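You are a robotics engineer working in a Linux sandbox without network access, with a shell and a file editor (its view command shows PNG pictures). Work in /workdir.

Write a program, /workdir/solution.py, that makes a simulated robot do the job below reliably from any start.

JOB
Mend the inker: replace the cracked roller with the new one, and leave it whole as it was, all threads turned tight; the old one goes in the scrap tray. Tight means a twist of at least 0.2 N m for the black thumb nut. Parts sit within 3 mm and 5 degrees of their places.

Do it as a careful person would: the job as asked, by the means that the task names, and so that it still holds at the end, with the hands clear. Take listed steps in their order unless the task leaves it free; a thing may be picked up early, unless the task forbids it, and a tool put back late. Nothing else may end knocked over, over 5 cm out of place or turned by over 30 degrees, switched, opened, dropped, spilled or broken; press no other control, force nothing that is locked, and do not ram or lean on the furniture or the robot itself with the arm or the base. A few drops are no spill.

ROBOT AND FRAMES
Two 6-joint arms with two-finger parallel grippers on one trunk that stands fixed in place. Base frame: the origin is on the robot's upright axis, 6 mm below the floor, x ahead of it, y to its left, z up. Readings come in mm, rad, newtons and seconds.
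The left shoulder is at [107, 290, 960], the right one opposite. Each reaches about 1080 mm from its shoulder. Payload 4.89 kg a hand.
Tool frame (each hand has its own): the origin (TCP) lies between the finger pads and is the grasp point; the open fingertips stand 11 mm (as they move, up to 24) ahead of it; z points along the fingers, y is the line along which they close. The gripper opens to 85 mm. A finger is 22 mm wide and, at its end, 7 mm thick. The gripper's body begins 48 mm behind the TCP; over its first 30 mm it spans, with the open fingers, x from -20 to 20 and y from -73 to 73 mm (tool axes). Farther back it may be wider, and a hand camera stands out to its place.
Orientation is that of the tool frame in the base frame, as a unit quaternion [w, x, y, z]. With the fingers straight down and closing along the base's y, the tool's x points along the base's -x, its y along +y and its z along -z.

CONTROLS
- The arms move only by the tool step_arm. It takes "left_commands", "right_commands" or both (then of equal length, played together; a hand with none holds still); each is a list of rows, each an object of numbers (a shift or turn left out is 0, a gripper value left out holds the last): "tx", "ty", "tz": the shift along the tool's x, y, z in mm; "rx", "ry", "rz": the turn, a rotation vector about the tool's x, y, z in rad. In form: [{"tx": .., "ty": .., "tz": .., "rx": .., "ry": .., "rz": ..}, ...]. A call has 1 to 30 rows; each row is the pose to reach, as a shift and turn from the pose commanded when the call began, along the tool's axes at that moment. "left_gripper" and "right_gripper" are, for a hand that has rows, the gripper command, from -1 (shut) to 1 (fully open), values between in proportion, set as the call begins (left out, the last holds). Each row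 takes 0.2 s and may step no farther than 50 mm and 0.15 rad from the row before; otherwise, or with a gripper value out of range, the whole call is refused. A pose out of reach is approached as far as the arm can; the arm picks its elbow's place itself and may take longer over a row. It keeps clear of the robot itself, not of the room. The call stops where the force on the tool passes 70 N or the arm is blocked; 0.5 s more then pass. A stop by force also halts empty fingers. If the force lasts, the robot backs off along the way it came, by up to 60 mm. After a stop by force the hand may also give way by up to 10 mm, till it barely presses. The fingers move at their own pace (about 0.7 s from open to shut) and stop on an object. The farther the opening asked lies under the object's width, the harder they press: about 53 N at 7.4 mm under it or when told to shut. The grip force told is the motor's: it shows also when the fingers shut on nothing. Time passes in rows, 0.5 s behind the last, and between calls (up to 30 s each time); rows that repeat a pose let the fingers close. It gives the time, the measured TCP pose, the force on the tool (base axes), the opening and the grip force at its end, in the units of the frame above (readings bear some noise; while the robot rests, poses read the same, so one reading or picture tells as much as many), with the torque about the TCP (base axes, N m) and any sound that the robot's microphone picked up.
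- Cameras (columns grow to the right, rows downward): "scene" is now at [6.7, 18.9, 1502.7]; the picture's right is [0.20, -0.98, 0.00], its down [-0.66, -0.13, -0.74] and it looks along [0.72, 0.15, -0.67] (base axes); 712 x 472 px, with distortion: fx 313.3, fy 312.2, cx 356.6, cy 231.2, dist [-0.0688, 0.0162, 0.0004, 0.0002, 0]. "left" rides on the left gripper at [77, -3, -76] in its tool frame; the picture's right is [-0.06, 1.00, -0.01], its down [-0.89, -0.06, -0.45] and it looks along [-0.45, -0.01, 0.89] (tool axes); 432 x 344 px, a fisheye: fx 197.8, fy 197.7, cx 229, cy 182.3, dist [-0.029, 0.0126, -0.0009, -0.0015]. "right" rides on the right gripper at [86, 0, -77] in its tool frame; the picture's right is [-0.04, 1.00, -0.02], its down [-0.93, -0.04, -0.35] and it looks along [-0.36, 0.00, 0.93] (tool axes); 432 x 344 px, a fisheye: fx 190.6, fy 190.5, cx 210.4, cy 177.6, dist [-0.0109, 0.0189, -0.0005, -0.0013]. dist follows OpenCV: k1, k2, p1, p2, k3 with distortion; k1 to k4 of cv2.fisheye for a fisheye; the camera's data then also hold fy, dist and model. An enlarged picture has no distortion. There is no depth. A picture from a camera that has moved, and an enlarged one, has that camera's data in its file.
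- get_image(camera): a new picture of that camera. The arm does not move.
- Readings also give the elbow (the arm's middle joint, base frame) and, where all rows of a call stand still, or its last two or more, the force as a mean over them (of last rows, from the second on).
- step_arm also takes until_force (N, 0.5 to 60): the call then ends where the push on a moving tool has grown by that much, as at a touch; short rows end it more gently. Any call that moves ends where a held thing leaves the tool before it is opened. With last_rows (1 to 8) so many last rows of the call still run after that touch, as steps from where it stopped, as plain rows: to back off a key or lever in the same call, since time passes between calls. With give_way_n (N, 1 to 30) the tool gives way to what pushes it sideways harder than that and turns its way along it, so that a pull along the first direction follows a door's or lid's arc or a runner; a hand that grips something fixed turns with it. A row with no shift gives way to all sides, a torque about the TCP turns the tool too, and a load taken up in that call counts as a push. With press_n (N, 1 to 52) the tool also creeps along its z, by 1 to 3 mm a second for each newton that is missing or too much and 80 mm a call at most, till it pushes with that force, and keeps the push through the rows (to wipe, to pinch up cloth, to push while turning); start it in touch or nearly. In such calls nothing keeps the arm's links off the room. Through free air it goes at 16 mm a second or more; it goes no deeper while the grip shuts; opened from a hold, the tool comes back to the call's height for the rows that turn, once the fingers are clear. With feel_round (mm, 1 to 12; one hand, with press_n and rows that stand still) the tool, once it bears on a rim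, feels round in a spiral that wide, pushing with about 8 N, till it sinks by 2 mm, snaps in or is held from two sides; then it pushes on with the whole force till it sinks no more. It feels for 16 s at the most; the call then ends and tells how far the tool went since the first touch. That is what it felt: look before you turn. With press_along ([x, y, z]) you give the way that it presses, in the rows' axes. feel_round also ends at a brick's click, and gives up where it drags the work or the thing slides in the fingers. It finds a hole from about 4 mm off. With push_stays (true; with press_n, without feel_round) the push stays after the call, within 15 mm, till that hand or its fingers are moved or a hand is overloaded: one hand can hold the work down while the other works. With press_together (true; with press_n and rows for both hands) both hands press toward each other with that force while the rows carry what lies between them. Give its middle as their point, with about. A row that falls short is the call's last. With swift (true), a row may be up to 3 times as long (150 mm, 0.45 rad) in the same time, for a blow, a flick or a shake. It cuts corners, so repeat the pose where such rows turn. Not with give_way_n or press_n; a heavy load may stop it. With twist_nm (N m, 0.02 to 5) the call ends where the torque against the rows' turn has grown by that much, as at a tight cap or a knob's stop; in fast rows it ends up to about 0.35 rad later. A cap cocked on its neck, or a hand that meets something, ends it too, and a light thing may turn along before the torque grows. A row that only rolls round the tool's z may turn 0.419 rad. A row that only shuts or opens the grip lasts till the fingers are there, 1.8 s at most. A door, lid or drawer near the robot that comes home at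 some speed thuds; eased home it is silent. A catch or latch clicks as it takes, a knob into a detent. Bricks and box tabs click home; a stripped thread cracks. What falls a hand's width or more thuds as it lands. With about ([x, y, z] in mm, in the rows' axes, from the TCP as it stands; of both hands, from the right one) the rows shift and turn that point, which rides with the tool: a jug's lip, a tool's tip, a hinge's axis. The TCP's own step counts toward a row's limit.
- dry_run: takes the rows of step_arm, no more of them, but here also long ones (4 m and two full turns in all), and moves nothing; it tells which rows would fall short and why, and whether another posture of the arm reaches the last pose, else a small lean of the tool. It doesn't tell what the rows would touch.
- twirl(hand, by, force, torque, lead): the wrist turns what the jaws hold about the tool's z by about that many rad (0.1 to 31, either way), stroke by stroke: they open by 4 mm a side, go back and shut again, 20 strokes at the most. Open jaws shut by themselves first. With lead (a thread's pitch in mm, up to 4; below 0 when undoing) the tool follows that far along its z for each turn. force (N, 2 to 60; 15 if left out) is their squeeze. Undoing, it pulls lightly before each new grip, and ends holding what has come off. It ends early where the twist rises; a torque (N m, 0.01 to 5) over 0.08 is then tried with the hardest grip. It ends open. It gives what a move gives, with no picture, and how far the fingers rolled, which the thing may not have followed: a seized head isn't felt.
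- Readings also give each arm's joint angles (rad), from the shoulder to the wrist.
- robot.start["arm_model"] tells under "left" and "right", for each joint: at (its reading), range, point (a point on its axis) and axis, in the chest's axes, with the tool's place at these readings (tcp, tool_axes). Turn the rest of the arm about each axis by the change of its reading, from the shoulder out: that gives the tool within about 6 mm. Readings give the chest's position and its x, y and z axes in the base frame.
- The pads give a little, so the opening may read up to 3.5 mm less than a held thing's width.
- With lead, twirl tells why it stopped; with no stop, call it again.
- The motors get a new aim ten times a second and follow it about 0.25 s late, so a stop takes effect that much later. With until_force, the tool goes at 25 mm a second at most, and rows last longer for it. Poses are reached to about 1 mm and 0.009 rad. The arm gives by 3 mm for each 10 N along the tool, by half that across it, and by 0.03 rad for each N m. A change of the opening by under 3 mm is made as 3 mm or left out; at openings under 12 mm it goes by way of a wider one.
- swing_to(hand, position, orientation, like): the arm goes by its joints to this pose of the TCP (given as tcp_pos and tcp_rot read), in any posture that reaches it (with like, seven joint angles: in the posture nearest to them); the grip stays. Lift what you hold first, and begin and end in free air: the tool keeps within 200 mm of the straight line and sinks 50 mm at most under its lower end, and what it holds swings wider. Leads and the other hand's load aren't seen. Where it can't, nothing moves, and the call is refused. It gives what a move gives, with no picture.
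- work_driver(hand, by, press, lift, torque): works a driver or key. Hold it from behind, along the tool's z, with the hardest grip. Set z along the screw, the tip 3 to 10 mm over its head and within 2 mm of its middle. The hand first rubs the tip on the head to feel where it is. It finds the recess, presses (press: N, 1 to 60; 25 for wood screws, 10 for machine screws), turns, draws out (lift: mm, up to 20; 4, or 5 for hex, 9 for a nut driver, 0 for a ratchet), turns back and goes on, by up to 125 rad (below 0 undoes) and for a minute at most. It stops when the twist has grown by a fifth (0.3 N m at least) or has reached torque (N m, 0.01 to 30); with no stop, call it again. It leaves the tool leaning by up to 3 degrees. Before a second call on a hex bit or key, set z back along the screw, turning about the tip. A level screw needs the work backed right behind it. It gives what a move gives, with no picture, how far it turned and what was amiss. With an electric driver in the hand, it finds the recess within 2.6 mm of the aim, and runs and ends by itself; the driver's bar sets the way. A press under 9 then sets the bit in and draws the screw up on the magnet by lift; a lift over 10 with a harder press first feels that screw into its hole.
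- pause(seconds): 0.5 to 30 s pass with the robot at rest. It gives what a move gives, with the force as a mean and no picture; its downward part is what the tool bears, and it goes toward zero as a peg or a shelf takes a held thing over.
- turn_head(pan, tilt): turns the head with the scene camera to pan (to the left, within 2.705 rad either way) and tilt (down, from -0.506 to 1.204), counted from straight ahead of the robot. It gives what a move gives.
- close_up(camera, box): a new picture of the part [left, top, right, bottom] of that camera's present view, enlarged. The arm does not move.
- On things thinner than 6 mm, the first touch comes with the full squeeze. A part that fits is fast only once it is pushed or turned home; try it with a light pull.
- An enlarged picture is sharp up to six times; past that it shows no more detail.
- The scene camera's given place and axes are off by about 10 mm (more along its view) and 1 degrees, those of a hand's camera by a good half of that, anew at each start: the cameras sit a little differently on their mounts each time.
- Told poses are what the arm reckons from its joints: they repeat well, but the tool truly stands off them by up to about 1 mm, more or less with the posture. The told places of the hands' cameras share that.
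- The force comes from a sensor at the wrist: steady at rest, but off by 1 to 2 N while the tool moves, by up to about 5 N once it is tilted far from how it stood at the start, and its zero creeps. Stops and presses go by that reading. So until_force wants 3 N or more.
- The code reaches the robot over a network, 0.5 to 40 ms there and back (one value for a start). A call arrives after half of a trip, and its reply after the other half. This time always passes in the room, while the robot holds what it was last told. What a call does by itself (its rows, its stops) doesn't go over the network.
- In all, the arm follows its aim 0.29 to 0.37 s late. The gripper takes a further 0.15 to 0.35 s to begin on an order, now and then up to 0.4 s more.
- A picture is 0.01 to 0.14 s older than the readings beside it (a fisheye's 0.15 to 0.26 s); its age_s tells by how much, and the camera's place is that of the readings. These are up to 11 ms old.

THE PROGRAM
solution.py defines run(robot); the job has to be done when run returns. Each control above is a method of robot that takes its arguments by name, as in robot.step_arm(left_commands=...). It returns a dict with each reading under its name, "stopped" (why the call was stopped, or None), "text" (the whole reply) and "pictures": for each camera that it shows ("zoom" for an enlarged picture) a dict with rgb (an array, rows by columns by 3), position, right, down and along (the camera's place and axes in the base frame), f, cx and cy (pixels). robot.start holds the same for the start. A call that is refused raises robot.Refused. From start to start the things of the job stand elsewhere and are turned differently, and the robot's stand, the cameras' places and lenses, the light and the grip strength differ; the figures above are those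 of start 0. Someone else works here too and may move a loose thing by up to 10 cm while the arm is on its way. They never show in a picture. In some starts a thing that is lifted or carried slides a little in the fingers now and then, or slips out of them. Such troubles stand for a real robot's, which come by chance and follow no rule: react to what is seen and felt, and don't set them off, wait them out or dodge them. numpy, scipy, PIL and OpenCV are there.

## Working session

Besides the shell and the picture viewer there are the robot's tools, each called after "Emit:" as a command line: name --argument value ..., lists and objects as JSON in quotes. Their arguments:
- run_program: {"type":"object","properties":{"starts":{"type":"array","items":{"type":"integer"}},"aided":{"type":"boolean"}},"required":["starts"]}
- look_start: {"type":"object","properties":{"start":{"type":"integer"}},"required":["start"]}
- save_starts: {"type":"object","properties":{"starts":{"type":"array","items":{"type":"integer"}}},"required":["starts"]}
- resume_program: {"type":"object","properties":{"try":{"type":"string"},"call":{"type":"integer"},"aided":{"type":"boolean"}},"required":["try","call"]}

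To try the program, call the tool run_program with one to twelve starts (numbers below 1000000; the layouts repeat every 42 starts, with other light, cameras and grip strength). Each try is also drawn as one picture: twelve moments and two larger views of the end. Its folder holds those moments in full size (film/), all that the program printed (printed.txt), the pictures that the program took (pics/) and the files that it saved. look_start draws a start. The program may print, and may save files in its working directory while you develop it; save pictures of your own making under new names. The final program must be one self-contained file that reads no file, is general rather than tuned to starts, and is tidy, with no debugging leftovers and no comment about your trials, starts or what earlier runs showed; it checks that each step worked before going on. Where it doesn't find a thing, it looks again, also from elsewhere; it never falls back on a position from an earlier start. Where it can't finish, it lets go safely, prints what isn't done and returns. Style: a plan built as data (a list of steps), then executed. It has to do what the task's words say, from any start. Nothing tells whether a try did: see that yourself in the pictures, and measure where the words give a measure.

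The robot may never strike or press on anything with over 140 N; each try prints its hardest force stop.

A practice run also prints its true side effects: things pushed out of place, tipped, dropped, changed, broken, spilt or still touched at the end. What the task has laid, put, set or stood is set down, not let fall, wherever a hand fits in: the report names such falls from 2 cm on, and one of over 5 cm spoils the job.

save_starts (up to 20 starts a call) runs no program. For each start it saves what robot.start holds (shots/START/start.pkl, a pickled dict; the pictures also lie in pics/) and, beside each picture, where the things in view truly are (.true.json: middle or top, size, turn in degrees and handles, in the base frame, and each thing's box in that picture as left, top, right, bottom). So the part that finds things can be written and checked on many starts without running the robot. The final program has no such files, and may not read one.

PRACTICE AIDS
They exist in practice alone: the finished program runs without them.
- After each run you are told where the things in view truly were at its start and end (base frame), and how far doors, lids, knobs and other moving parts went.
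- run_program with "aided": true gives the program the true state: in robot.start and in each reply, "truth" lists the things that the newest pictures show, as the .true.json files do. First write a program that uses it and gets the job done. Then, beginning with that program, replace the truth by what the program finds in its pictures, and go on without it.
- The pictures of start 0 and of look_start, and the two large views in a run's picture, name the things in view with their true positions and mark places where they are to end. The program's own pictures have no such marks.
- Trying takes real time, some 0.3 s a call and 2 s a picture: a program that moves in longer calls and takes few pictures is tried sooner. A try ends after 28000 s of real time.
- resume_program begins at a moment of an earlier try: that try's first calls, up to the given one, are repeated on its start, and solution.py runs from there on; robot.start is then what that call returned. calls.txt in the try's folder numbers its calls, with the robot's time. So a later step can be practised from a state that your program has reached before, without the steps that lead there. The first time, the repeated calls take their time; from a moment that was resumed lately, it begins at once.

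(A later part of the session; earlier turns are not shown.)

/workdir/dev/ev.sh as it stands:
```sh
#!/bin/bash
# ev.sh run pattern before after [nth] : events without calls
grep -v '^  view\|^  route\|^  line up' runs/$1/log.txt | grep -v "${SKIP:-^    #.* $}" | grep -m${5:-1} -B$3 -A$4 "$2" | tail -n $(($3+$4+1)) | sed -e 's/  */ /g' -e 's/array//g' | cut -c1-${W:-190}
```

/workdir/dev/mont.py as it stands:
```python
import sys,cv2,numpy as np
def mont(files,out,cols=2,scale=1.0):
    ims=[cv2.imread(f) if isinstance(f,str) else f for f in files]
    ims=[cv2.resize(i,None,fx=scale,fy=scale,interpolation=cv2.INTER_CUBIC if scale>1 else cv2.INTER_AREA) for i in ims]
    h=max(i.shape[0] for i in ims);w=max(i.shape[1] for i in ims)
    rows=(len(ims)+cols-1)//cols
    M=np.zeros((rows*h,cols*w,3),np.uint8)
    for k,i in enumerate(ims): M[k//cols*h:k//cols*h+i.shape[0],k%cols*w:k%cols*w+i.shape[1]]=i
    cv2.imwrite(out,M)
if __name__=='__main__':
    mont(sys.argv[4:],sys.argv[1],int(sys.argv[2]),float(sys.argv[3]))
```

Emit:
run_program --starts '[106,107,108,109,110,111,112,113,114,115,116,117]' --aided true

```text
start 106: the program ran to its end; ended at 2231 s after 912 calls; force stops 0; side effects: iu rider on the floor; iu bridge on the floor; iu nut1 on the floor; picture: runs/026_start106/film.png
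truly, at the start (base frame, mm): cream rider roller middle [774.0, 236.0, 874.0], turned -76.0 degrees; copper roller middle [774.0, 236.0, 843.0], turned -76.0 degrees; new roller middle [829.0, -59.0, 768.0], turned -76.0 degrees; aluminium bridge middle [774.0, 236.0, 893.0], turned -76.0 degrees; black thumb nut middle [753.0, 320.0, 910.0], turned -76.0 degrees; black thumb nut middle [795.0, 152.0, 910.0], turned -76.0 degrees; cracked roller middle [774.0, 236.0, 805.0], turned -76.0 degrees; scrap tray inside top [725.0, 539.0, 738.0], turned -94.0 degrees
truly, at the end (base frame, mm): 
Mishap: TEST DROP of right nut.
Mishap: the fingers met something on their way to the right nut.
Mishap: TEST DROP of copper roller.
Mishap: TEST DROP of cracked roller.
Mishap: TEST DROP of new roller.
Mishap: the left arm stopped in row 7 (left hand): the held thing left the tool; the commanded pose is now the measured one.
Mishap: the left arm stopped in row 21 (left hand): the held thing left the tool; the commanded pose is now the measured one.
Mishap: the cream roller is not to be found.
Mishap: the cream roller is not to be found.
Mishap: the cream roller is not to be found.
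Mishap: the cream roller is not to be found.
Mishap: the cream roller is not to be found.
Mishap: the cream roller is not to be found.
Mishap: the cream roller is not to be found.
Stopped: the cream roller could not be moved. Not done: cream roller to inker; bridge to inker; left nut to inker; right nut to inker

start 107: the program ran to its end; ended at 910 s after 347 calls; force stops 0; side effects: iu bridge on the floor; picture: runs/026_start107/film.png
truly, at the start (base frame, mm): cream rider roller middle [799.0, 131.0, 895.0], turned -83.0 degrees; copper roller middle [799.0, 131.0, 861.0], turned -83.0 degrees; new roller middle [823.0, -168.0, 777.0], turned -83.0 degrees; aluminium bridge middle [799.0, 131.0, 915.0], turned -83.0 degrees; black thumb nut middle [788.0, 227.0, 934.0], turned -83.0 degrees; black thumb nut middle [810.0, 36.0, 934.0], turned -83.0 degrees; cracked roller middle [799.0, 131.0, 818.0], turned -83.0 degrees; scrap tray inside top [823.0, 425.0, 743.0], turned -100.0 degrees
truly, at the end (base frame, mm): cream rider roller middle [799.0, 131.0, 895.0], turned -83.0 degrees; copper roller middle [799.0, 131.0, 861.0], turned -83.0 degrees; new roller middle [823.0, -168.0, 777.0], turned -83.0 degrees; aluminium bridge middle [335.0, 313.0, 10.0], turned -163.0 degrees; black thumb nut middle [687.0, 316.0, 747.0], turned 169.0 degrees; black thumb nut middle [692.0, 0.0, 747.0], turned -118.0 degrees; cracked roller middle [799.0, 131.0, 818.0], turned -83.0 degrees; scrap tray inside top [823.0, 425.0, 743.0], turned -100.0 degrees
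Mishap: TEST DROP of bridge.
Mishap: the bridge is not to be found.
Mishap: the bridge is not to be found.
Mishap: the bridge is not to be found.
Mishap: the bridge is not to be found.
Mishap: the bridge is not to be found.
Mishap: the bridge is not to be found.
Mishap: the bridge is not to be found.
Stopped: the bridge could not be moved. Not done: bridge to aside; cream roller to aside; copper roller to aside; cracked roller to tray; new roller to inker; copper roller to inker; cream roller to inker; bridge to inker; left nut to inker; right nut to inker

start 108: the program ran to its end; ended at 1032 s after 514 calls; force stops 0; side effects: none; picture: runs/026_start108/film.png
truly, at the start (base frame, mm): cream rider roller middle [794.0, -23.0, 893.0], turned -85.0 degrees; copper roller middle [794.0, -23.0, 859.0], turned -85.0 degrees; new roller middle [808.0, -323.0, 778.0], turned -85.0 degrees; aluminium bridge middle [794.0, -23.0, 913.0], turned -85.0 degrees; black thumb nut middle [786.0, 70.0, 931.0], turned -85.0 degrees; black thumb nut middle [802.0, -116.0, 931.0], turned -85.0 degrees; cracked roller middle [794.0, -23.0, 818.0], turned -85.0 degrees; scrap tray inside top [786.0, 267.0, 745.0], turned -101.0 degrees
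truly, at the end (base frame, mm): cream rider roller middle [794.0, -24.0, 892.0], turned -85.0 degrees; copper roller middle [795.0, -23.0, 859.0], turned -85.0 degrees; new roller middle [794.0, -23.0, 818.0], turned -85.0 degrees; aluminium bridge middle [794.0, -23.0, 913.0], turned -85.0 degrees; black thumb nut middle [786.0, 70.0, 931.0], turned 161.0 degrees; black thumb nut middle [802.0, -116.0, 931.0], turned -78.0 degrees; cracked roller middle [788.0, 265.0, 768.0], turned -101.0 degrees; scrap tray inside top [786.0, 267.0, 745.0], turned -101.0 degrees
Mishap: TEST DROP of cream roller.
Mishap: TEST DROP of copper roller.
Mishap: TEST DROP of bridge.
The inker is mended.

start 109: the program ran to its end; ended at 1219 s after 567 calls; force stops 0; side effects: none; picture: runs/026_start109/film.png
truly, at the start (base frame, mm): cream rider roller middle [810.0, -17.0, 892.0], turned -76.0 degrees; copper roller middle [810.0, -17.0, 859.0], turned -76.0 degrees; new roller middle [868.0, -311.0, 778.0], turned -76.0 degrees; aluminium bridge middle [810.0, -17.0, 912.0], turned -76.0 degrees; black thumb nut middle [788.0, 74.0, 930.0], turned -76.0 degrees; black thumb nut middle [832.0, -107.0, 930.0], turned -76.0 degrees; cracked roller middle [810.0, -17.0, 818.0], turned -76.0 degrees; scrap tray inside top [787.0, 297.0, 745.0], turned -63.0 degrees
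truly, at the end (base frame, mm): cream rider roller middle [810.0, -18.0, 892.0], turned -76.0 degrees; copper roller middle [810.0, -17.0, 859.0], turned -76.0 degrees; new roller middle [809.0, -17.0, 818.0], turned -76.0 degrees; aluminium bridge middle [810.0, -16.0, 912.0], turned -76.0 degrees; black thumb nut middle [788.0, 74.0, 930.0], turned 161.0 degrees; black thumb nut middle [832.0, -107.0, 930.0], turned 67.0 degrees; cracked roller middle [789.0, 298.0, 768.0], turned -63.0 degrees; scrap tray inside top [787.0, 297.0, 745.0], turned -63.0 degrees
Mishap: TEST DROP of cream roller.
Mishap: TEST DROP of copper roller.
Mishap: TEST DROP of left nut.
Mishap: TEST DROP of right nut.
Mishap: the right nut had to be drawn clear.
Mishap: the right nut had to be drawn clear.
The inker is mended.

start 110: the program ran to its end; ended at 885 s after 394 calls; force stops 0; side effects: none; picture: runs/026_start110/film.png
truly, at the start (base frame, mm): cream rider roller middle [778.0, -261.0, 889.0], turned -102.0 degrees; copper roller middle [778.0, -261.0, 856.0], turned -102.0 degrees; new roller middle [706.0, -552.0, 776.0], turned -102.0 degrees; aluminium bridge middle [778.0, -261.0, 909.0], turned -102.0 degrees; black thumb nut middle [797.0, -171.0, 927.0], turned -102.0 degrees; black thumb nut middle [759.0, -351.0, 927.0], turned -102.0 degrees; cracked roller middle [778.0, -261.0, 816.0], turned -102.0 degrees; scrap tray inside top [857.0, 32.0, 743.0], turned -106.0 degrees
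truly, at the end (base frame, mm): cream rider roller middle [551.0, -519.0, 776.0], turned -102.0 degrees; copper roller middle [601.0, -222.0, 758.0], turned -103.0 degrees; new roller middle [706.0, -552.0, 776.0], turned -102.0 degrees; aluminium bridge middle [569.0, -215.0, 750.0], turned -103.0 degrees; black thumb nut middle [695.0, -74.0, 747.0], turned -172.0 degrees; black thumb nut middle [633.0, -368.0, 747.0], turned -89.0 degrees; cracked roller middle [778.0, -261.0, 815.0], turned -102.0 degrees; scrap tray inside top [857.0, 32.0, 743.0], turned -106.0 degrees
Mishap: TEST DROP of copper roller.
Mishap: the fingers met something on their way to the copper roller.
Mishap: the fingers met something on their way to the copper roller.
Mishap: the fingers met something on their way to the copper roller.
Mishap: the fingers met something on their way to the copper roller.
Mishap: the fingers met something on their way to the copper roller.
Mishap: the fingers met something on their way to the copper roller.
Mishap: the fingers met something on their way to the copper roller.
Stopped: the copper roller could not be moved. Not done: copper roller to aside; cracked roller to tray; new roller to inker; copper roller to inker; cream roller to inker; bridge to inker; left nut to inker; right nut to inker

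start 111: the program ran to its end; ended at 1153 s after 544 calls; force stops 0; side effects: none; picture: runs/026_start111/film.png
truly, at the start (base frame, mm): cream rider roller middle [828.0, -24.0, 881.0], turned -77.0 degrees; copper roller middle [828.0, -24.0, 848.0], turned -77.0 degrees; new roller middle [887.0, -319.0, 768.0], turned -77.0 degrees; aluminium bridge middle [828.0, -24.0, 900.0], turned -77.0 degrees; black thumb nut middle [807.0, 65.0, 918.0], turned -77.0 degrees; black thumb nut middle [849.0, -114.0, 918.0], turned -77.0 degrees; cracked roller middle [828.0, -24.0, 808.0], turned -77.0 degrees; scrap tray inside top [802.0, 260.0, 736.0], turned -77.0 degrees
truly, at the end (base frame, mm): cream rider roller middle [828.0, -25.0, 881.0], turned -77.0 degrees; copper roller middle [828.0, -24.0, 848.0], turned -77.0 degrees; new roller middle [828.0, -25.0, 807.0], turned -76.0 degrees; aluminium bridge middle [828.0, -25.0, 900.0], turned -77.0 degrees; black thumb nut middle [807.0, 65.0, 918.0], turned 78.0 degrees; black thumb nut middle [849.0, -114.0, 918.0], turned 134.0 degrees; cracked roller middle [794.0, 256.0, 758.0], turned -77.0 degrees; scrap tray inside top [812.0, 262.0, 736.0], turned -71.0 degrees
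Mishap: TEST DROP of left nut.
Mishap: TEST DROP of new roller.
The inker is mended.

start 112: the program ran to its end; ended at 1117 s after 524 calls; force stops 0; side effects: none; picture: runs/026_start112/film.png
truly, at the start (base frame, mm): cream rider roller middle [820.0, -6.0, 883.0], turned -81.0 degrees; copper roller middle [820.0, -6.0, 853.0], turned -81.0 degrees; new roller middle [850.0, -305.0, 779.0], turned -81.0 degrees; aluminium bridge middle [820.0, -6.0, 901.0], turned -81.0 degrees; black thumb nut middle [807.0, 78.0, 918.0], turned -81.0 degrees; black thumb nut middle [833.0, -90.0, 918.0], turned -81.0 degrees; cracked roller middle [820.0, -6.0, 815.0], turned -81.0 degrees; scrap tray inside top [825.0, 291.0, 749.0], turned -91.0 degrees
truly, at the end (base frame, mm): cream rider roller middle [821.0, -6.0, 883.0], turned -81.0 degrees; copper roller middle [820.0, -6.0, 853.0], turned -81.0 degrees; new roller middle [821.0, -6.0, 815.0], turned -81.0 degrees; aluminium bridge middle [820.0, -5.0, 901.0], turned -81.0 degrees; black thumb nut middle [807.0, 78.0, 918.0], turned 107.0 degrees; black thumb nut middle [833.0, -90.0, 918.0], turned 140.0 degrees; cracked roller middle [825.0, 291.0, 769.0], turned -92.0 degrees; scrap tray inside top [825.0, 291.0, 749.0], turned -91.0 degrees
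Mishap: TEST DROP of new roller.
Mishap: TEST DROP of cream roller.
Mishap: TEST DROP of left nut.
The inker is mended.

start 113: the program ran to its end; ended at 1128 s after 567 calls; force stops 0; side effects: none; picture: runs/026_start113/film.png
truly, at the start (base frame, mm): cream rider roller middle [793.0, -11.0, 895.0], turned -97.0 degrees; copper roller middle [793.0, -11.0, 861.0], turned -97.0 degrees; new roller middle [746.0, -307.0, 777.0], turned -97.0 degrees; aluminium bridge middle [793.0, -11.0, 915.0], turned -97.0 degrees; black thumb nut middle [805.0, 85.0, 934.0], turned -97.0 degrees; black thumb nut middle [781.0, -106.0, 934.0], turned -97.0 degrees; cracked roller middle [793.0, -11.0, 818.0], turned -97.0 degrees; scrap tray inside top [878.0, 277.0, 742.0], turned -81.0 degrees; vacuum flask middle [660.0, 244.0, 871.0], turned 141.0 degrees
truly, at the end (base frame, mm): cream rider roller middle [793.0, -10.0, 894.0], turned -97.0 degrees; copper roller middle [792.0, -10.0, 860.0], turned -97.0 degrees; new roller middle [794.0, -10.0, 818.0], turned -97.0 degrees; aluminium bridge middle [793.0, -10.0, 915.0], turned -97.0 degrees; black thumb nut middle [805.0, 85.0, 934.0], turned -69.0 degrees; black thumb nut middle [781.0, -106.0, 934.0], turned -88.0 degrees; cracked roller middle [878.0, 280.0, 766.0], turned -81.0 degrees
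Mishap: TEST DROP of right nut.
Mishap: TEST DROP of cracked roller.
Mishap: TEST DROP of cream roller.
Mishap: TEST DROP of bridge.
The inker is mended.

start 114: the program ran to its end; ended at 783 s after 362 calls; force stops 0; side effects: none; picture: runs/026_start114/film.png
truly, at the start (base frame, mm): cream rider roller middle [802.0, -47.0, 898.0], turned -86.0 degrees; copper roller middle [802.0, -47.0, 865.0], turned -86.0 degrees; new roller middle [812.0, -347.0, 784.0], turned -86.0 degrees; aluminium bridge middle [802.0, -47.0, 918.0], turned -86.0 degrees; black thumb nut middle [796.0, 45.0, 936.0], turned -86.0 degrees; black thumb nut middle [808.0, -139.0, 936.0], turned -86.0 degrees; cracked roller middle [802.0, -47.0, 824.0], turned -86.0 degrees; scrap tray inside top [803.0, 262.0, 752.0], turned -80.0 degrees
truly, at the end (base frame, mm): cream rider roller middle [802.0, -47.0, 898.0], turned -86.0 degrees; copper roller middle [802.0, -47.0, 865.0], turned -86.0 degrees; new roller middle [812.0, -347.0, 784.0], turned -86.0 degrees; aluminium bridge middle [802.0, -47.0, 918.0], turned -86.0 degrees; black thumb nut middle [686.0, 141.0, 755.0], turned 124.0 degrees; black thumb nut middle [681.0, -40.0, 761.0], turned 4.0 degrees; cracked roller middle [802.0, -47.0, 824.0], turned -86.0 degrees; scrap tray inside top [803.0, 262.0, 752.0], turned -80.0 degrees
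Mishap: TEST DROP of right nut.
Mishap: no hand has room to move the right nut.
Mishap: no hand has room to move the right nut.
Mishap: no hand has room to move the right nut.
Mishap: no hand has room to move the right nut.
Mishap: no hand has room to move the right nut.
Mishap: no hand has room to move the right nut.
Mishap: no hand has room to move the right nut.
Stopped: the right nut could not be moved. Not done: right nut to aside; bridge to aside; cream roller to aside; copper roller to aside; cracked roller to tray; new roller to inker; copper roller to inker; cream roller to inker; bridge to inker; left nut to inker; right nut to inker

start 115: the program ran to its end; ended at 1205 s after 542 calls; force stops 0; side effects: none; picture: runs/026_start115/film.png
truly, at the start (base frame, mm): cream rider roller middle [856.0, 158.0, 897.0], turned -84.0 degrees; copper roller middle [855.0, 158.0, 864.0], turned -84.0 degrees; new roller middle [872.0, -142.0, 784.0], turned -84.0 degrees; aluminium bridge middle [856.0, 158.0, 917.0], turned -84.0 degrees; black thumb nut middle [847.0, 249.0, 935.0], turned -84.0 degrees; black thumb nut middle [865.0, 67.0, 935.0], turned -84.0 degrees; cracked roller middle [855.0, 158.0, 824.0], turned -84.0 degrees; scrap tray inside top [860.0, 485.0, 752.0], turned -67.0 degrees
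truly, at the end (base frame, mm): cream rider roller middle [856.0, 157.0, 897.0], turned -84.0 degrees; copper roller middle [855.0, 158.0, 864.0], turned -84.0 degrees; new roller middle [857.0, 159.0, 824.0], turned -84.0 degrees; aluminium bridge middle [856.0, 158.0, 917.0], turned -84.0 degrees; black thumb nut middle [847.0, 249.0, 935.0], turned -171.0 degrees; black thumb nut middle [865.0, 67.0, 935.0], turned -168.0 degrees; cracked roller middle [860.0, 486.0, 774.0], turned -66.0 degrees; scrap tray inside top [860.0, 485.0, 752.0], turned -67.0 degrees
Mishap: TEST DROP of bridge.
Mishap: TEST DROP of bridge.
The inker is mended.

start 116: the program ran to its end; ended at 1099 s after 509 calls; force stops 0; side effects: none; picture: runs/026_start116/film.png
truly, at the start (base frame, mm): cream rider roller middle [800.0, 29.0, 882.0], turned -89.0 degrees; copper roller middle [800.0, 29.0, 849.0], turned -89.0 degrees; new roller middle [791.0, -271.0, 769.0], turned -89.0 degrees; aluminium bridge middle [800.0, 29.0, 902.0], turned -89.0 degrees; black thumb nut middle [799.0, 121.0, 920.0], turned -89.0 degrees; black thumb nut middle [801.0, -62.0, 920.0], turned -89.0 degrees; cracked roller middle [800.0, 29.0, 809.0], turned -89.0 degrees; scrap tray inside top [850.0, 329.0, 737.0], turned -97.0 degrees
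truly, at the end (base frame, mm): cream rider roller middle [799.0, 29.0, 882.0], turned -89.0 degrees; copper roller middle [801.0, 29.0, 849.0], turned -89.0 degrees; new roller middle [799.0, 30.0, 809.0], turned -89.0 degrees; aluminium bridge middle [800.0, 29.0, 902.0], turned -89.0 degrees; black thumb nut middle [799.0, 121.0, 920.0], turned 67.0 degrees; black thumb nut middle [801.0, -62.0, 920.0], turned 78.0 degrees; cracked roller middle [852.0, 332.0, 759.0], turned -98.0 degrees; scrap tray inside top [850.0, 329.0, 737.0], turned -97.0 degrees; steel pile corner middle [676.0, -529.0, 868.0], turned 170.0 degrees
Mishap: the left arm stopped in row 8 (left hand): the held thing left the tool; the commanded pose is now the measured one.
Mishap: TEST DROP of copper roller.
Mishap: TEST DROP of bridge.
Mishap: the right nut is not where it was.
The inker is mended.

start 117: the program ran to its end; ended at 1195 s after 573 calls; force stops 0; side effects: none; picture: runs/026_start117/film.png
truly, at the start (base frame, mm): cream rider roller middle [799.0, 86.0, 877.0], turned -85.0 degrees; copper roller middle [799.0, 86.0, 846.0], turned -85.0 degrees; new roller middle [819.0, -214.0, 767.0], turned -85.0 degrees; aluminium bridge middle [799.0, 86.0, 897.0], turned -85.0 degrees; black thumb nut middle [791.0, 175.0, 914.0], turned -85.0 degrees; black thumb nut middle [808.0, -4.0, 914.0], turned -85.0 degrees; cracked roller middle [799.0, 86.0, 806.0], turned -85.0 degrees; scrap tray inside top [819.0, 368.0, 736.0], turned -87.0 degrees; spray bottle middle [607.0, 318.0, 866.0], turned 75.0 degrees
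truly, at the end (base frame, mm): cream rider roller middle [800.0, 85.0, 877.0], turned -85.0 degrees; copper roller middle [800.0, 86.0, 845.0], turned -85.0 degrees; new roller middle [799.0, 86.0, 806.0], turned -85.0 degrees; aluminium bridge middle [799.0, 86.0, 897.0], turned -85.0 degrees; black thumb nut middle [791.0, 175.0, 914.0], turned -65.0 degrees; black thumb nut middle [808.0, -4.0, 914.0], turned -100.0 degrees; cracked roller middle [819.0, 369.0, 758.0], turned -85.0 degrees; scrap tray inside top [819.0, 368.0, 736.0], turned -87.0 degrees
Mishap: TEST DROP of bridge.
Mishap: the left arm stopped in row 1 (left hand): the held thing left the tool; the commanded pose is now the measured one.
Mishap: the fingers missed the left nut.
Mishap: the right nut is not where it was.
Mishap: TEST DROP of right nut.
The inker is mended.
```

```bash
cd /workdir && grep -n "left the tool" runs/026_start106/log.txt | cut -c1-60; n=$(grep -n "MISHAP.*row 21" runs/026_start106/log.txt | cut -d: -f1); sed -n "$((n-12)),$((n+14))p" runs/026_start106/log.txt | sed -e 's/  */ /g' -e 's/array//g' | cut -c1-210; grep "confirm \(left nut\|right nut\|bridge\)" runs/026_start106/log.txt | sed -e 's/  */ /g' | cut -c1-160 | tail -5; grep -B3 -A1 '^DROP' runs/026_start107/log.txt | sed -e 's/  */ /g'| cut -c1-200
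```

```text
512:    #377 823.9 l 19 {} [658.8 208.3 825.1] err [-108.58 
513:MISHAP 377 the left arm stopped in row 7 (left hand): th
589:    #429 947.3 l 23 {} [774.3 236.4 955.6] err [ 0.53 -0
590:MISHAP 429 the left arm stopped in row 21 (left hand): t
STEP 8 cream roller inker calls 421 wall 783 cpu 84
 choice 0.23 ('left', ([-0. , 0. , 8.77, -0. , -0. , -1.57]), ([0., 0., 0.]))
 route 2.6 0.0 [[-4, 1, 174], [-4, 1, 235], [-161, -301, 235], [-161, -301, 95]]
 #422 930.8 l 17 {'gripper': 0.01} [691.2 -94.1 887.2] err [0.45 0.2 0.01] 0.004 F [ 0.4 -0.1 0.8] M [0.02 0.04 0.01] w 43.2 0.0 
 #423 934.1 l 3 {'until_force': 8, 'gripper': 0.01} [691. -94.1 827.1] err [0.25 0.2 0.04] 0.004 F [0.6 0.5 0.8] M [-0.04 0.08 0.01] w 43.2 0.1 
 view 76 left
 confirm cream roller 0.79 [ 0.07 0.27 0.26 -0.15 0. 0. ] [690.76 -94.05 767.01] 
 #426 938.5 l 10 {'until_force': 6} [690.9 -94.1 775.5] err [ 0.33 0.04 -0.18] 0.004 F [0.5 0. 0.9] M [0.02 0.06 0.02] w 43.2 0.0 
 #427 939.9 l 1 {'gripper': -1.0} [690.9 -94.1 775.6] err [ 0.33 0.04 -0.08] 0.004 F [-0.4 0.2 2.2] M [-0.15 -0.03 0. ] w 26.4 60.9 
 #428 941.8 l 5 {'until_force': 25} [691.1 -94.3 803.6] err [ 0.42 -0.09 0.15] 0.001 F [ 0.4 -0.2 -1.3] M [ 0.03 0.03 -0.01] w 26.4 60.7 
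 route 3.2 0.1 [[-161, -301, 72], [-161, -301, 75], [-110, 0, 75], [-110, 0, 235], [0, 0, 235], [0, 0, 196]]
 #429 947.3 l 23 {} [774.3 236.4 955.6] err [ 0.53 -0.2 27.91] 0.007 F [ 0.4 -0.2 0.7] M [0.06 0.04 0. ] w 0.0 37.8 stopped in row 21 (left hand): the held thing left the tool; the commanded pose is now the mea
MISHAP 429 the left arm stopped in row 21 (left hand): the held thing left the tool; the commanded pose is now the measured one
 #431 950.0 l 1 {'gripper': 0.01} [774.2 236.4 955.9] err [-0.1 0. 0.3] 0.004 F [ 0.3 -0.1 0.7] M [0.02 0.03 0.02] w 43.5 0.1 
 #432 951.9 l 6 {} [ 774.4 236.7 1005.9] err [-0.04 0.25 0.3 ] 0.004 F [0.3 0.1 0.4] M [-0.01 0.02 0. ] w 43.5 0.0 
 route 2.1 0.0 [[1, 0, 274], [1, 0, 275], [8, 49, 287], [8, 49, 287]]
 #433 958.2 l 28 {} [ 770.2 286.6 1019.1] err [0.19 0.15 0.29] 0.003 F [-0.1 0. 0.5] M [ 0.01 -0.05 -0.01] w 43.5 0.2 
 #434 959.7 l 1 {'gripper': 1.0} [ 770.2 286.5 1019. ] err [0.19 0.05 0.19] 0.003 F [0.1 0. 0.7] M [ 0.01 -0.02 -0.01] w 84.8 0.0 
 view 77 left
 examine [773.77 236.6 891.23] 0.55 [775.74 241.11 872.91] [12.46 1.64 13.37]
 route 2.0 0.0 [[8, 49, 287], [8, 49, 287], [-25, 21, 293], [-25, 21, 293]]
 #437 967.1 l 20 {'gripper': 1.0} [ 745.2 250.8 1024.1] err [ 0.31 0.11 -0.24] 0.005 F [-0.3 -0.2 0.1] M [ 0.06 -0.04 0.04] w 84.8 0.1 
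 view 78 left
 weigh 0.0 0.23 34 3.1 [773.72 239.7 867.95] [ 0.05 -0.19 0.98]
 weigh 0.0 0.26 65 0.7 [772.92 239.03 872.18] [ 0. -0. 1.]
 weigh 0.0 0.36 45 5.1 [776.78 242.34 871.42] [ 0. -0. 1.]
 weigh 0.0 0.24 46 5.6 [757.17 236.15 871.57] [ 0. -0. 1.]
 confirm right nut 0.61 [ 2.23 1.41 -1.11 0. 0. 0.08] [619.42 56.36 740.11] truth [620.0, 56.0, 741.0] yaw 31.0 tilt 0
 confirm right nut 0.62 [-0.33 -0.46 0.29 0. 0. -0.07] [619.65 56.06 739.58] truth [620.0, 56.0, 741.0] yaw 31.0 tilt 0
 confirm right nut 0.55 [ 0.47 -2.69 0.23 0. 0. 0.08] [691.36 73.94 739.44] truth [691.0, 74.0, 741.0] yaw 32.0 tilt 0
 confirm bridge 0.9 [-0.13 -0.15 0.26 -0.01 -0. -0.05] [773.69 236.41 896.29] truth [774.0, 236.0, 893.0] yaw 14.0 tilt 0
 confirm bridge 0.83 [ 2.85 -1.56 0.17 -0.07 0.01 -0.07] [602.33 191.95 746.39] truth [603.0, 191.0, 743.0] yaw 14.0 tilt 0
 #165 348.4 l 7 {'until_force': 25} [799.8 131.4 975.4] err [1.42 0.12 1.53] 0.002 F [ 0.9 0. -1.6] M [-0.01 0.12 0. ] w 25.5 82.6 
 route 3.4 0.3 [[-1, 0, 235], [-1, 0, 255], [-111, 0, 255], [-111, 0, 70], [-195, 0, 50], [-195, 0, 50]]
 #166 350.0 l 3 {} [744.8 125. 994.7] err [1.04 0.16 1.23] 0.002 F [ 1.1 0.2 -2. ] M [-0.04 0.14 0. ] w 25.5 82.6 
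DROP bridge [-54.7 -0.13 242.34]
 #167 351.3 l 1 {'gripper': -0.16} [744.8 124.9 995. ] err [1.04 0.06 1.53] 0.002 F [ 1.1 0.2 -0.1] M [-0.04 0.15 0. ] w 35.4 0.0 ['heard: thud']
```

View /workdir/runs/026_start106/film.png

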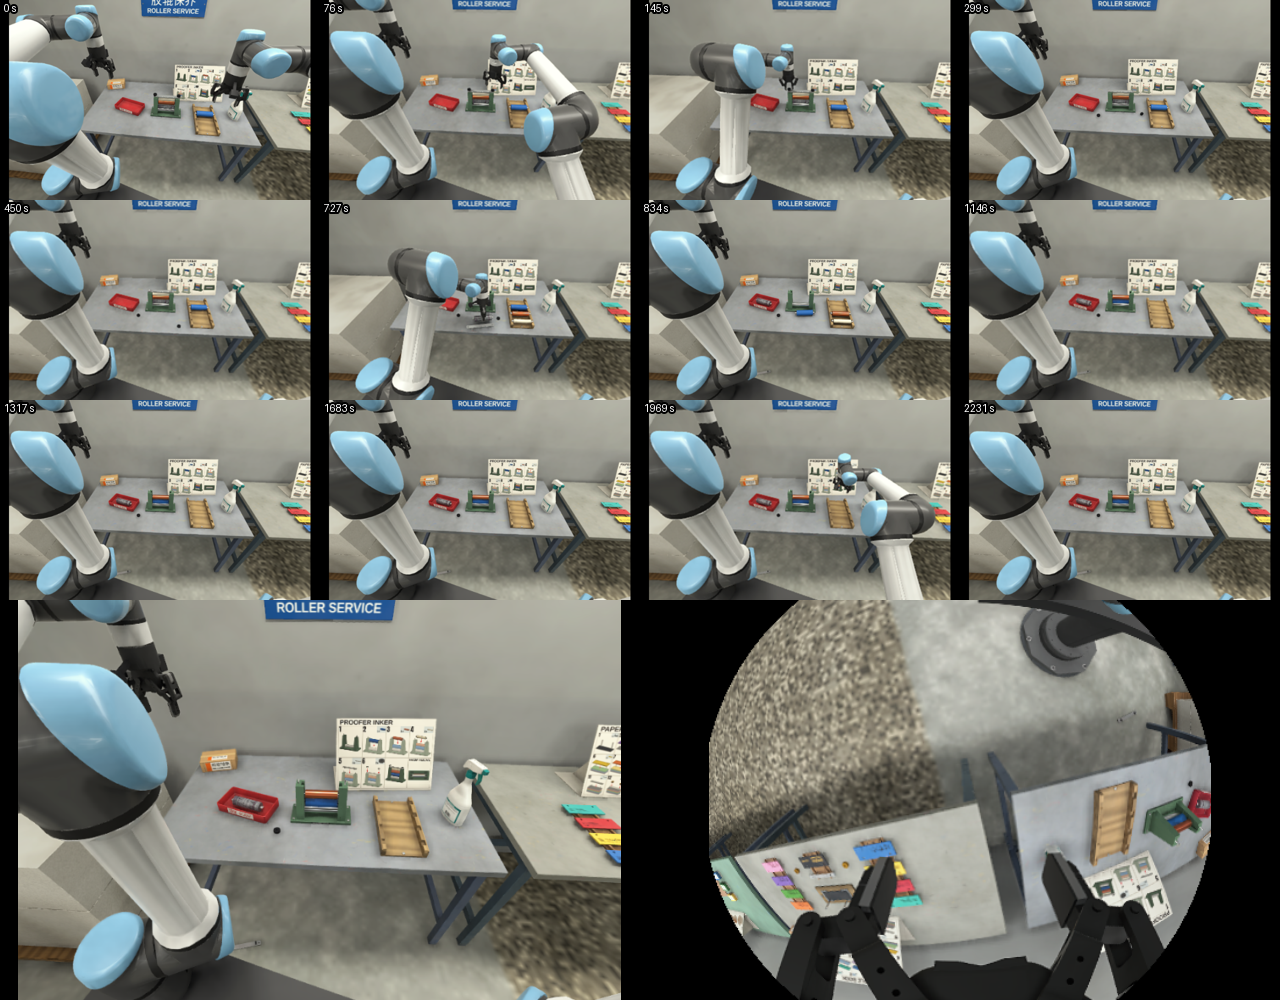

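```bash
cd /workdir && n=$(grep -n "DROP new roller" runs/026_start106/log.txt | head -1| cut -d: -f1); sed -n "$((n-3)),520p" runs/026_start106/log.txt | grep -v 'weigh\|view' | sed -e 's/  */ /g' -e 's/array//g' -e 's/err \[[^]]*\]//' -e 's/M \[[^]]*\]//' | cut -c1-200; ls runs/026_start106/pics | tail -n +55 | head -22 | tr '\n' ' '
```

```text
 #354 767.5 l 6 {'until_force': 25} [827.3 -57.7 806.1]  0.003 F [ 0.1 -0.3 -2.6]  w 42.0 59.5 
 route 5.5 0.3 [[-18, -298, 74], [-18, -298, 120], [-127, -70, 120], [-127, -70, 255], [-7, 0, 255], [-7, 0, 196]]
 #355 772.8 l 12 {} [666.4 138.6 903.1]  0.006 F [ 0.3 0. -2. ]  w 42.0 59.8 
DROP new roller [-121.44 -68.96 162.39]
 #356 773.8 l 1 {'gripper': 0.22} [666.4 138.5 903.3]  0.008 F [-0.3 0. 0.5]  w 52.0 0.0 
 #357 775.4 l 1 {'gripper': -1.0} [666.3 138.5 903.2]  0.008 F [-0.4 0. 0.5]  w 0.0 48.1 ['heard: thud, thud, thud, thud']
MISHAP 357 TEST DROP of new roller
 #359 778.1 l 1 {'gripper': 0.37} [666.3 138.5 903.2]  0.008 F [-0.3 -0.1 0.4]  w 58.8 0.0 
 #360 780.0 l 6 {} [654.5 135.2 948.6]  0.008 F [-0.1 -0.5 0.2]  w 58.8 0.0 
 route 2.7 0.0 [[-138, -70, 217], [-138, -70, 380], [-158, 414, 498], [-158, 414, 498]]
 #361 785.4 l 23 {} [ 519. 601.2 1229. ]  0.004 F [0.2 0.1 0.3]  w 58.8 0.1 
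 patches scene [(([588., 71.]), 8250.0), (([670., -99.]), 1050.0), (([804., 548.]), 200.0)] 
 route 2.9 0.0 [[-158, 414, 498], [-158, 414, 498], [-212, -164, 340], [-212, -164, 155]]
 #363 791.8 l 26 {} [606.1 26.1 886.8]  0.003 F [ 0.4 -0.4 0.4]  w 58.8 0.0 
 #364 793.0 l 1 {'gripper': 1.0} [606. 26.1 886.9]  0.007 F [ 0.2 -0.4 0.5]  w 84.8 0.0 
 examine [587.77 71.47 735.62] 0.81 [578.37 75.02 754.14] [ 1.18 0.21 20.5 ]
 route 2.0 0.0 [[-212, -164, 155], [-212, -164, 155], [-245, -136, 161], [-245, -136, 161]]
 #367 799.9 l 20 {'gripper': 1.0} [567. 45.3 892.2]  0.004 F [ 0.7 -0.3 1. ]  w 84.8 0.0 
 found new roller 0.73 [578.97 74.06 754.38] [ 0.03 0.01 20.63] 0.0 0.0 
 choice 1.99 ('left', ([-0. , 0. , 11.21, -0. , -0. , -1.57]), ([ 0., -8., 0.]))
 choice 0.82 ('left', ([-0. , 0. , 7.21, -0. , -0. , -1.57]), ([ 0., -8., 0.]))
 route 2.2 0.0 [[-245, -136, 161], [-245, -136, 161], [-233, -111, 150], [-233, -111, 93]]
 #370 808.5 l 20 {'gripper': 0.37} [572.7 72.8 881.8]  0.004 F [ 0.1 -0.3 0.8]  w 58.8 0.0 
 #371 811.6 l 3 {'until_force': 8, 'gripper': 0.37} [573. 72.6 824.2]  0.004 F [0.2 0.2 0.7]  w 58.8 0.0 
 confirm new roller 0.86 [-0.13 1.05 -0.72 -0.12 0. -0.13] [578.49 75. 753.66] 
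 #374 816.4 l 10 {'until_force': 6} [576.8 74. 764.8]  0.007 F [0.4 0.6 0.7]  w 58.8 0.0 
 #375 818.6 l 1 {'gripper': -1.0} [576.4 74.8 765.2]  0.003 F [ 0. -0.7 0.9]  w 42.0 60.2 
 #376 820.9 l 6 {'until_force': 25} [573.6 74.3 797.8]  0.001 F [ 0.4 0.1 -2.4]  w 42.0 60.4 
 route 3.4 0.1 [[-232, -110, 65], [-232, -110, 75], [-117, 0, 75], [-117, 0, 255], [-7, 0, 255], [-7, 0, 196]]
 #377 823.9 l 19 {} [658.8 208.3 825.1]  0.004 F [ 0.6 -0.1 0.4]  w 0.0 32.9 stopped in row 7 (left hand): the held thing left the tool; the commanded pose is now the measured one 
MISHAP 377 the left arm stopped in row 7 (left hand): the held thing left the tool; the commanded pose is now the measured one
 #379 826.6 l 1 {'gripper': 0.37} [658.9 208.3 825.1]  0.0 F [ 0.2 -0.5 0.6]  w 58.5 0.0 
 #380 828.5 l 6 {} [647.4 205.1 871.4]  0.0 F [ 0.4 -0.2 0.2]  w 58.0 0.1 
 route 2.9 0.0 [[-130, 1, 140], [-130, 1, 380], [-158, 414, 498], [-158, 414, 498]]
 #381 834.0 l 23 {} [ 520.7 600.1 1229.9]  0.003 F [ 0. -0.4 0.4]  w 58.0 0.0 
 patches scene [(([720., 183.]), 13525.0), (([670., -99.]), 1050.0), (([807., 588.]), 100.0)] 
 route 2.8 0.0 [[-158, 414, 498], [-158, 414, 498], [-56, -39, 380], [-56, -39, 164]]
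185_zoom.json 185_zoom.png 191_zoom.json 191_zoom.png 199_scene.json 199_scene.png 202_zoom.json 202_zoom.png 205_zoom.json 205_zoom.png 211_zoom.json 211_zoom.png 219_zoom.json 219_zoom.png 225_zoom.json 225_zoom.png 229_zoom.json 229_zoom.png 237_zoom.json 237_zoom.png 243_zoom.json 243_zoom.png 
```

```bash
cd /workdir && python3 dev/drops.py 2>/dev/null | grep '02[46]_' | cut -c1-150
```

```text
bridge aside NAT  024_start83 [-109.   -1.   76.] [-111.    3.   14.] yaw -10.0 tilt 0
bridge aside test 026_start107 [-55.  -0. 242.] LOST
bridge aside test 026_start115 [-110.   -1.  112.] [-227.   -1.    5.]  
bridge aside test 026_start117 [  1.  -1. 241.] [ -1.   1. 170.] yaw 5.0 tilt 0
bridge inker test 026_start108 [-111.    1.  241.] [-115.    1.   17.] yaw -10.0 tilt 0
bridge inker test 026_start113 [-159.   -0.   51.] [-159.   -1.   16.] yaw -2.0 tilt 0
bridge inker test 026_start115 [-131.    6.   53.] [-131.    6.   16.] yaw 6.0 tilt 0
bridge inker test 026_start116 [ -1.  -1. 241.] [  0.  -0. 175.] yaw 1.0 tilt 0
copper roller aside NAT  024_start104 [-112.   -1.  135.] [-103.    1.   17.] yaw 0.0 tilt 15
copper roller aside NAT  026_start116 [  1.  -0. 179.] [  1.   0. 117.] yaw 1.0 tilt 73
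copper roller aside test 026_start106 [ -0.  -1. 228.] [  0.  -1. 109.] yaw 14.0 tilt 18
copper roller aside test 026_start110 [-50.  -0. 245.] [-182.    1.   20.] yaw -13.0 tilt 46
copper roller aside test 026_start116 [-112. -119.   86.] [ -75. -112.   19.] yaw 1.0 tilt 124
copper roller inker test 026_start108 [ -1.   2. 200.] [  1.  -0. 118.] yaw 5.0 tilt 10
copper roller inker test 026_start109 [-119.  -69.   86.] [-115.  -64.   27.] yaw 14.0 tilt 23
cracked roller tray test 026_start106 [-81.   0. 245.] [-169.  -23.   22.] yaw 25.0 tilt 45
cracked roller tray test 026_start113 [ 14. 223. 261.] [ 57. 260.  36.] yaw -27.0 tilt 132
cream roller aside NAT  026_start117 [-142. -183.   82.] [-130. -160.   33.] yaw 21.0 tilt 21
cream roller aside test 026_start108 [-126.  -77.   66.] [-150.  -76.   15.] yaw -5.0 tilt 72
cream roller aside test 026_start109 [-154. -222.   66.] ?
cream roller aside test 026_start117 [-142. -184.   66.] [-130. -160.   33.] yaw 21.0 tilt 21
cream roller inker NAT  024_start83 [-110.   -0.  136.] [-110.   -8.   13.] yaw -3.0 tilt 11
cream roller inker NAT  026_start106 [  0.  -0. 224.] LOST
cream roller inker test 026_start112 [-107.   -0.   65.] [-111.   -0.   14.] yaw 9.0 tilt 47
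cream roller inker test 026_start113 [-174. -300.   87.] [-170. -300.   38.] yaw -7.0 tilt 11
new roller inker NAT  024_start83 [ -53. -215.  122.] [ -17. -262.   45.] yaw -10.0 tilt 44
new roller inker NAT  026_start106 [-118.    1.   93.] [-78. -34.  22.]  
new roller inker test 026_start106 [-121.  -69.  162.] [-229. -110.   23.]  
new roller inker test 026_start111 [ -28. -258.   84.] [ -31. -283.   48.] yaw 14.0 tilt 19
new roller inker test 026_start112 [-119.  -70.  133.] [-138.  -70.   22.] yaw 18.0 tilt 12
nut aside test 026_start106 [ -61. -158.  161.] [ -73. -165.   16.] yaw 43.0 tilt 90
nut aside test 026_start111 [-56. 182. 131.] [-148.  281.   15.] yaw 60.0 tilt 90
nut aside test 026_start113 [-121. -135.   29.] [-126. -140.    8.] yaw 267.0 tilt 0
nut aside test 026_start114 [-198.   16.  143.] [-211.  -88.    9.] yaw 249.0 tilt 180
nut inker NAT  024_start104 [ -35. -126.  235.] [-237. -107.    8.] yaw 57.0 tilt 180
nut inker NAT  024_start105 [  -8. -207.   98.] [ -69. -167.    7.] yaw 248.0 tilt 0
nut inker NAT  024_start76 [-110.  -97.  191.] [-142.  -99.    9.] yaw 260.0 tilt 0
nut inker test 026_start109 [-59. 194. 194.] [-60. 183.   9.] yaw -45.0 tilt 0
nut inker test 026_start109 [   1. -123.  237.] [ -22. -203.   17.] yaw -56.0 tilt 90
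nut inker test 026_start112 [ -1.  85. 212.] [ -2.  85. 180.] yaw -57.0 tilt 28
nut inker test 026_start117 [-101. -141.  136.] [-100. -141.    7.] yaw 10.0 tilt 0
```

```bash
cd /workdir && SKIP='^    #\|weigh' W=170 dev/ev.sh 026_start114 "no hand has room" 12 8; ls runs/026_start114/m*.pkl; cat dev/lib.py | head -30
```

```text
MISHAP 165 TEST DROP of right nut
 patches scene [(([ 593., -146.]), 1225.0)] truth [597.0, -148.0, 755.0] yaw 249.0 tilt 180
 examine [ 592.59 -145.58 750.84] 0.88 [ 596.61 -148.84 756.46] [ 2.57 4.7 -156.01]
 found right nut 0.59 [ 596.49 -148.28 755.44] [152.41 95.77 -0. ] 3.141592653589793 0.0 truth [597.0, -148.0, 755.0] yaw 249.0 tilt 180
 choice 7.25 ('right', ([-12.54, 0. , -16.27, -0. , -2.19, -0. ]), ([ 0., 0., 130.]))
 choice 2.43 ('right', ([ 7.51, 0. , -19.89, 0. , 2.93, 0. ]), ([ -0., -0., -110.]))
 confirm right nut 0.59 [ 0.39 -0.69 -0.27 0. 0. 0.27] [ 596.04 -147.63 755.71] truth [597.0, -148.0, 755.0] yaw 249.0 tilt 180
 in hand right nut 0.6 [ 2.64 -0.11 1.41 -0.04 6.2 0. ] [681.42 -40.82 780.08] truth [682.0, -40.0, 781.0] yaw 93.0 tilt 90
 in hand right nut 0.6 [ 0.01 0.01 0.23 -0.04 -0.04 -0. ] [681.39 -39.71 783.1 ] truth [682.0, -39.0, 784.0] yaw 99.0 tilt 84
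 lowered True [ 0.64 0.16 -1.72]
 confirm right nut 0.48 [ 0.66 0.76 -2.23 2.65 0. -0. ] [681.75 -37.4 761.77] truth [682.0, -39.0, 761.0] yaw 94.0 tilt 90
 choice 78.46 ('right', ([-13.74, 0. , 16.14, 0. , -0.79, 0. ]), ([0., 0., 0.]))
MISHAP 198 no hand has room to move the right nut
 patches scene [(([681., -38.]), 1350.0)] truth [682.0, -39.0, 761.0] yaw 94.0 tilt 90
 examine [680.98 -37.8 750.84] 0.7 [681.1 -38.22 763.34] [ 66.39 68.06 -68.39]
 found right nut 0.6 [682.17 -38.3 761.89] [ 66.83 70.82 -66.83] 1.5707963267948966 0.0 truth [682.0, -39.0, 761.0] yaw 94.0 tilt 90
 choice 79.76 ('right', ([-13.74, 0. , 16.14, 0. , -0.79, 0. ]), ([0., 0., 0.]))
 choice 2.51 ('left', ([-18.12, 0. , -0. , -0. , -1.57, -0. ]), ([0., 0., 0.]))
 confirm right nut 0.44 [ 0.55 -0.47 0.5 -0.04 0. 0. ] [681.73 -38.83 761.34] truth [682.0, -39.0, 761.0] yaw 94.0 tilt 90
 in hand right nut 0.51 [ 1.29 -0.1 0.34 0. 0.04 0.02] [680.15 -41.17 782.59] truth [680.0, -40.0, 783.0] yaw 93.0 tilt 90
 lowered True [-0.92 -1.49 -1.84]
runs/026_start114/m165.pkl
runs/026_start114/m198.pkl
runs/026_start114/m225.pkl
runs/026_start114/m252.pkl
runs/026_start114/m279.pkl
runs/026_start114/m306.pkl
runs/026_start114/m333.pkl
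runs/026_start114/m360.pkl
import glob,os,sys,pickle
for _f in sorted(glob.glob('/workdir/src/*.py')): exec(compile(open(_f).read(),_f,'exec'))
sys.path.insert(0,'/workdir/dev')
from mont import mont
np.set_printoptions(precision=2, suppress=True, linewidth=200)
def debug(*a): print(*a)
def debug_save(*a): pass
def debug_view(*a,**k): pass
def draw(view,things,others=(),z=2,gain=1.0):
    im=cv2.resize(np.ascontiguousarray(view.rgb[...,::-1]),None,fx=z,fy=z,interpolation=cv2.INTER_CUBIC)
    if gain!=1: im=(255*(im/255.)**(1/gain)).astype(np.uint8)
    for t,col in zip(things,[(0,255,255),(255,0,255),(0,255,0),(255,255,0)]*3):
        l,n=outline(view,t,[*things,*others],spacing=4)
        for p in view.project(apply(t.matrix,l)): cv2.circle(im,tuple(np.round(((p+.5)*z-.5)*16).astype(int)),12,col,-1,cv2.LINE_AA,4)
    return im
def vec(p): return np.r_[p[:3,3],np.degrees(rotvec(p))]
def load_state(path):
    s=open('/workdir/dev/dbg.py').read(); exec(s[s.index('def debug_restore'):s.index('_STEP = ')],globals())
    return debug_restore(None,pickle.load(open(path,'rb')))
def load_view(path):
    d=pickle.load(open(path,'rb')); T=d['told']
    v=View(dict(rgb=d['rgb'],position=T[:3,3],right=T[:3,0],down=T[:3,1],along=T[:3,2],f=d['focal'][0],fy=d['focal'][1],cx=d['centre'][0]+PIXEL_OFFSET,cy=d['centre'][1]+PIXEL_OFFSET,model=d['model'],dist=d['dist']),Placed(None,d['mount']))
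    v.d=d; v.number=0
    if d['tool'] is not None: v.fingers=[Placed(pads_body(d['opening']),d['tool']),Placed(knuckles_body(d['opening']),d['tool'])]
    return v
```

View /workdir/runs/026_start114/map.png

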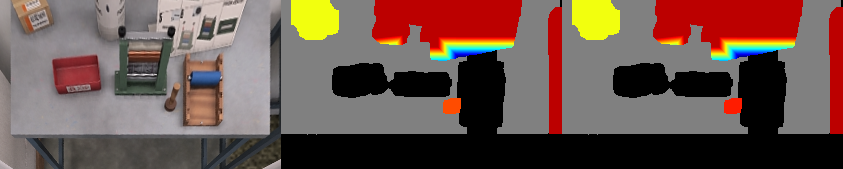

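```bash
cd /workdir && cat dev/t11.py
```

```text
exec(open('/workdir/dev/lib.py').read())
import re
from multiprocessing import Pool
def debug(*a): pass
def load(r):
    L=open(r+'/log.txt').read().split('STEP 0')[0]
    if len(re.findall(r'  view \d+',L))!=18: return None
    b=load_state(r+'/s00.pkl'); vs=[load_view(r+'/v%03d.pkl'%n) for n in (2,9,10,16,17,4,11)]
    for v in vs: v.mount=b.mounts[v.d['camera']]
    return b,vs[:5]+[b.first[n] for n in HANDS]+vs[5:]
def one(r):
    x=load(r)
    if not x: return []
    b,views=x; tb=b.table; old=tb.heights
    tb.carve(views,b.things(),b.rack,b.tray)
    lab,n=ndimage.label(tb.heights[0]>0); out=[]
    loc=apply(inverse(tb.pose),tb.cells)
    for k in range(1,n+1):
        m=lab==k; c=loc[m].mean(axis=0)
        if m.sum()>1500 or c[0]>150 or abs(c[1])>600: continue
        hs=[old[0][m].max(),old[1][m].max(),tb.heights[0][m].max(),tb.heights[1][m].max()]
        w=tb.cells[m].mean(axis=0); right=unit(np.cross(w-views[0].pose[:3,3],UP))
        pts=w+np.arange(-90,90,2.)[None,:,None]*right+np.arange(360,-60,-3.)[:,None,None]*UP
        im=np.ascontiguousarray(sample(views[0].rgb,views[0].project(pts))[...,::-1])
        for i,(h,col) in enumerate(zip(hs,[(255,0,0),(0,0,255)]*2)):
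            y=int((360-h)/3); x0=[0,12,66,78][i]; cv2.line(im,(x0,y),(x0+12,y),col,2)
        cv2.putText(im,r.split('start')[1],(2,136),0,0.4,(0,255,255),1); out.append(im)
    return out
if __name__=='__main__':
    R=sorted(glob.glob('runs/019*')+glob.glob('runs/02[02-9]*')+glob.glob('runs/03*'))
    if sys.argv[1:]: R=[r for r in R if r[5:8] in sys.argv[1:]]
    with Pool(6) as p: ims=sum(p.map(one,R),[])
    print(len(ims))
    while len(ims)%20: ims.append(ims[0]*0)
    cv2.imwrite('/tmp/a.png',np.vstack([np.hstack(ims[i:i+20]) for i in range(0,len(ims),20)]))
```

```bash
cd /workdir && OMP_NUM_THREADS=1 python3 dev/t11.py 023 024 026
```

```text
24
```

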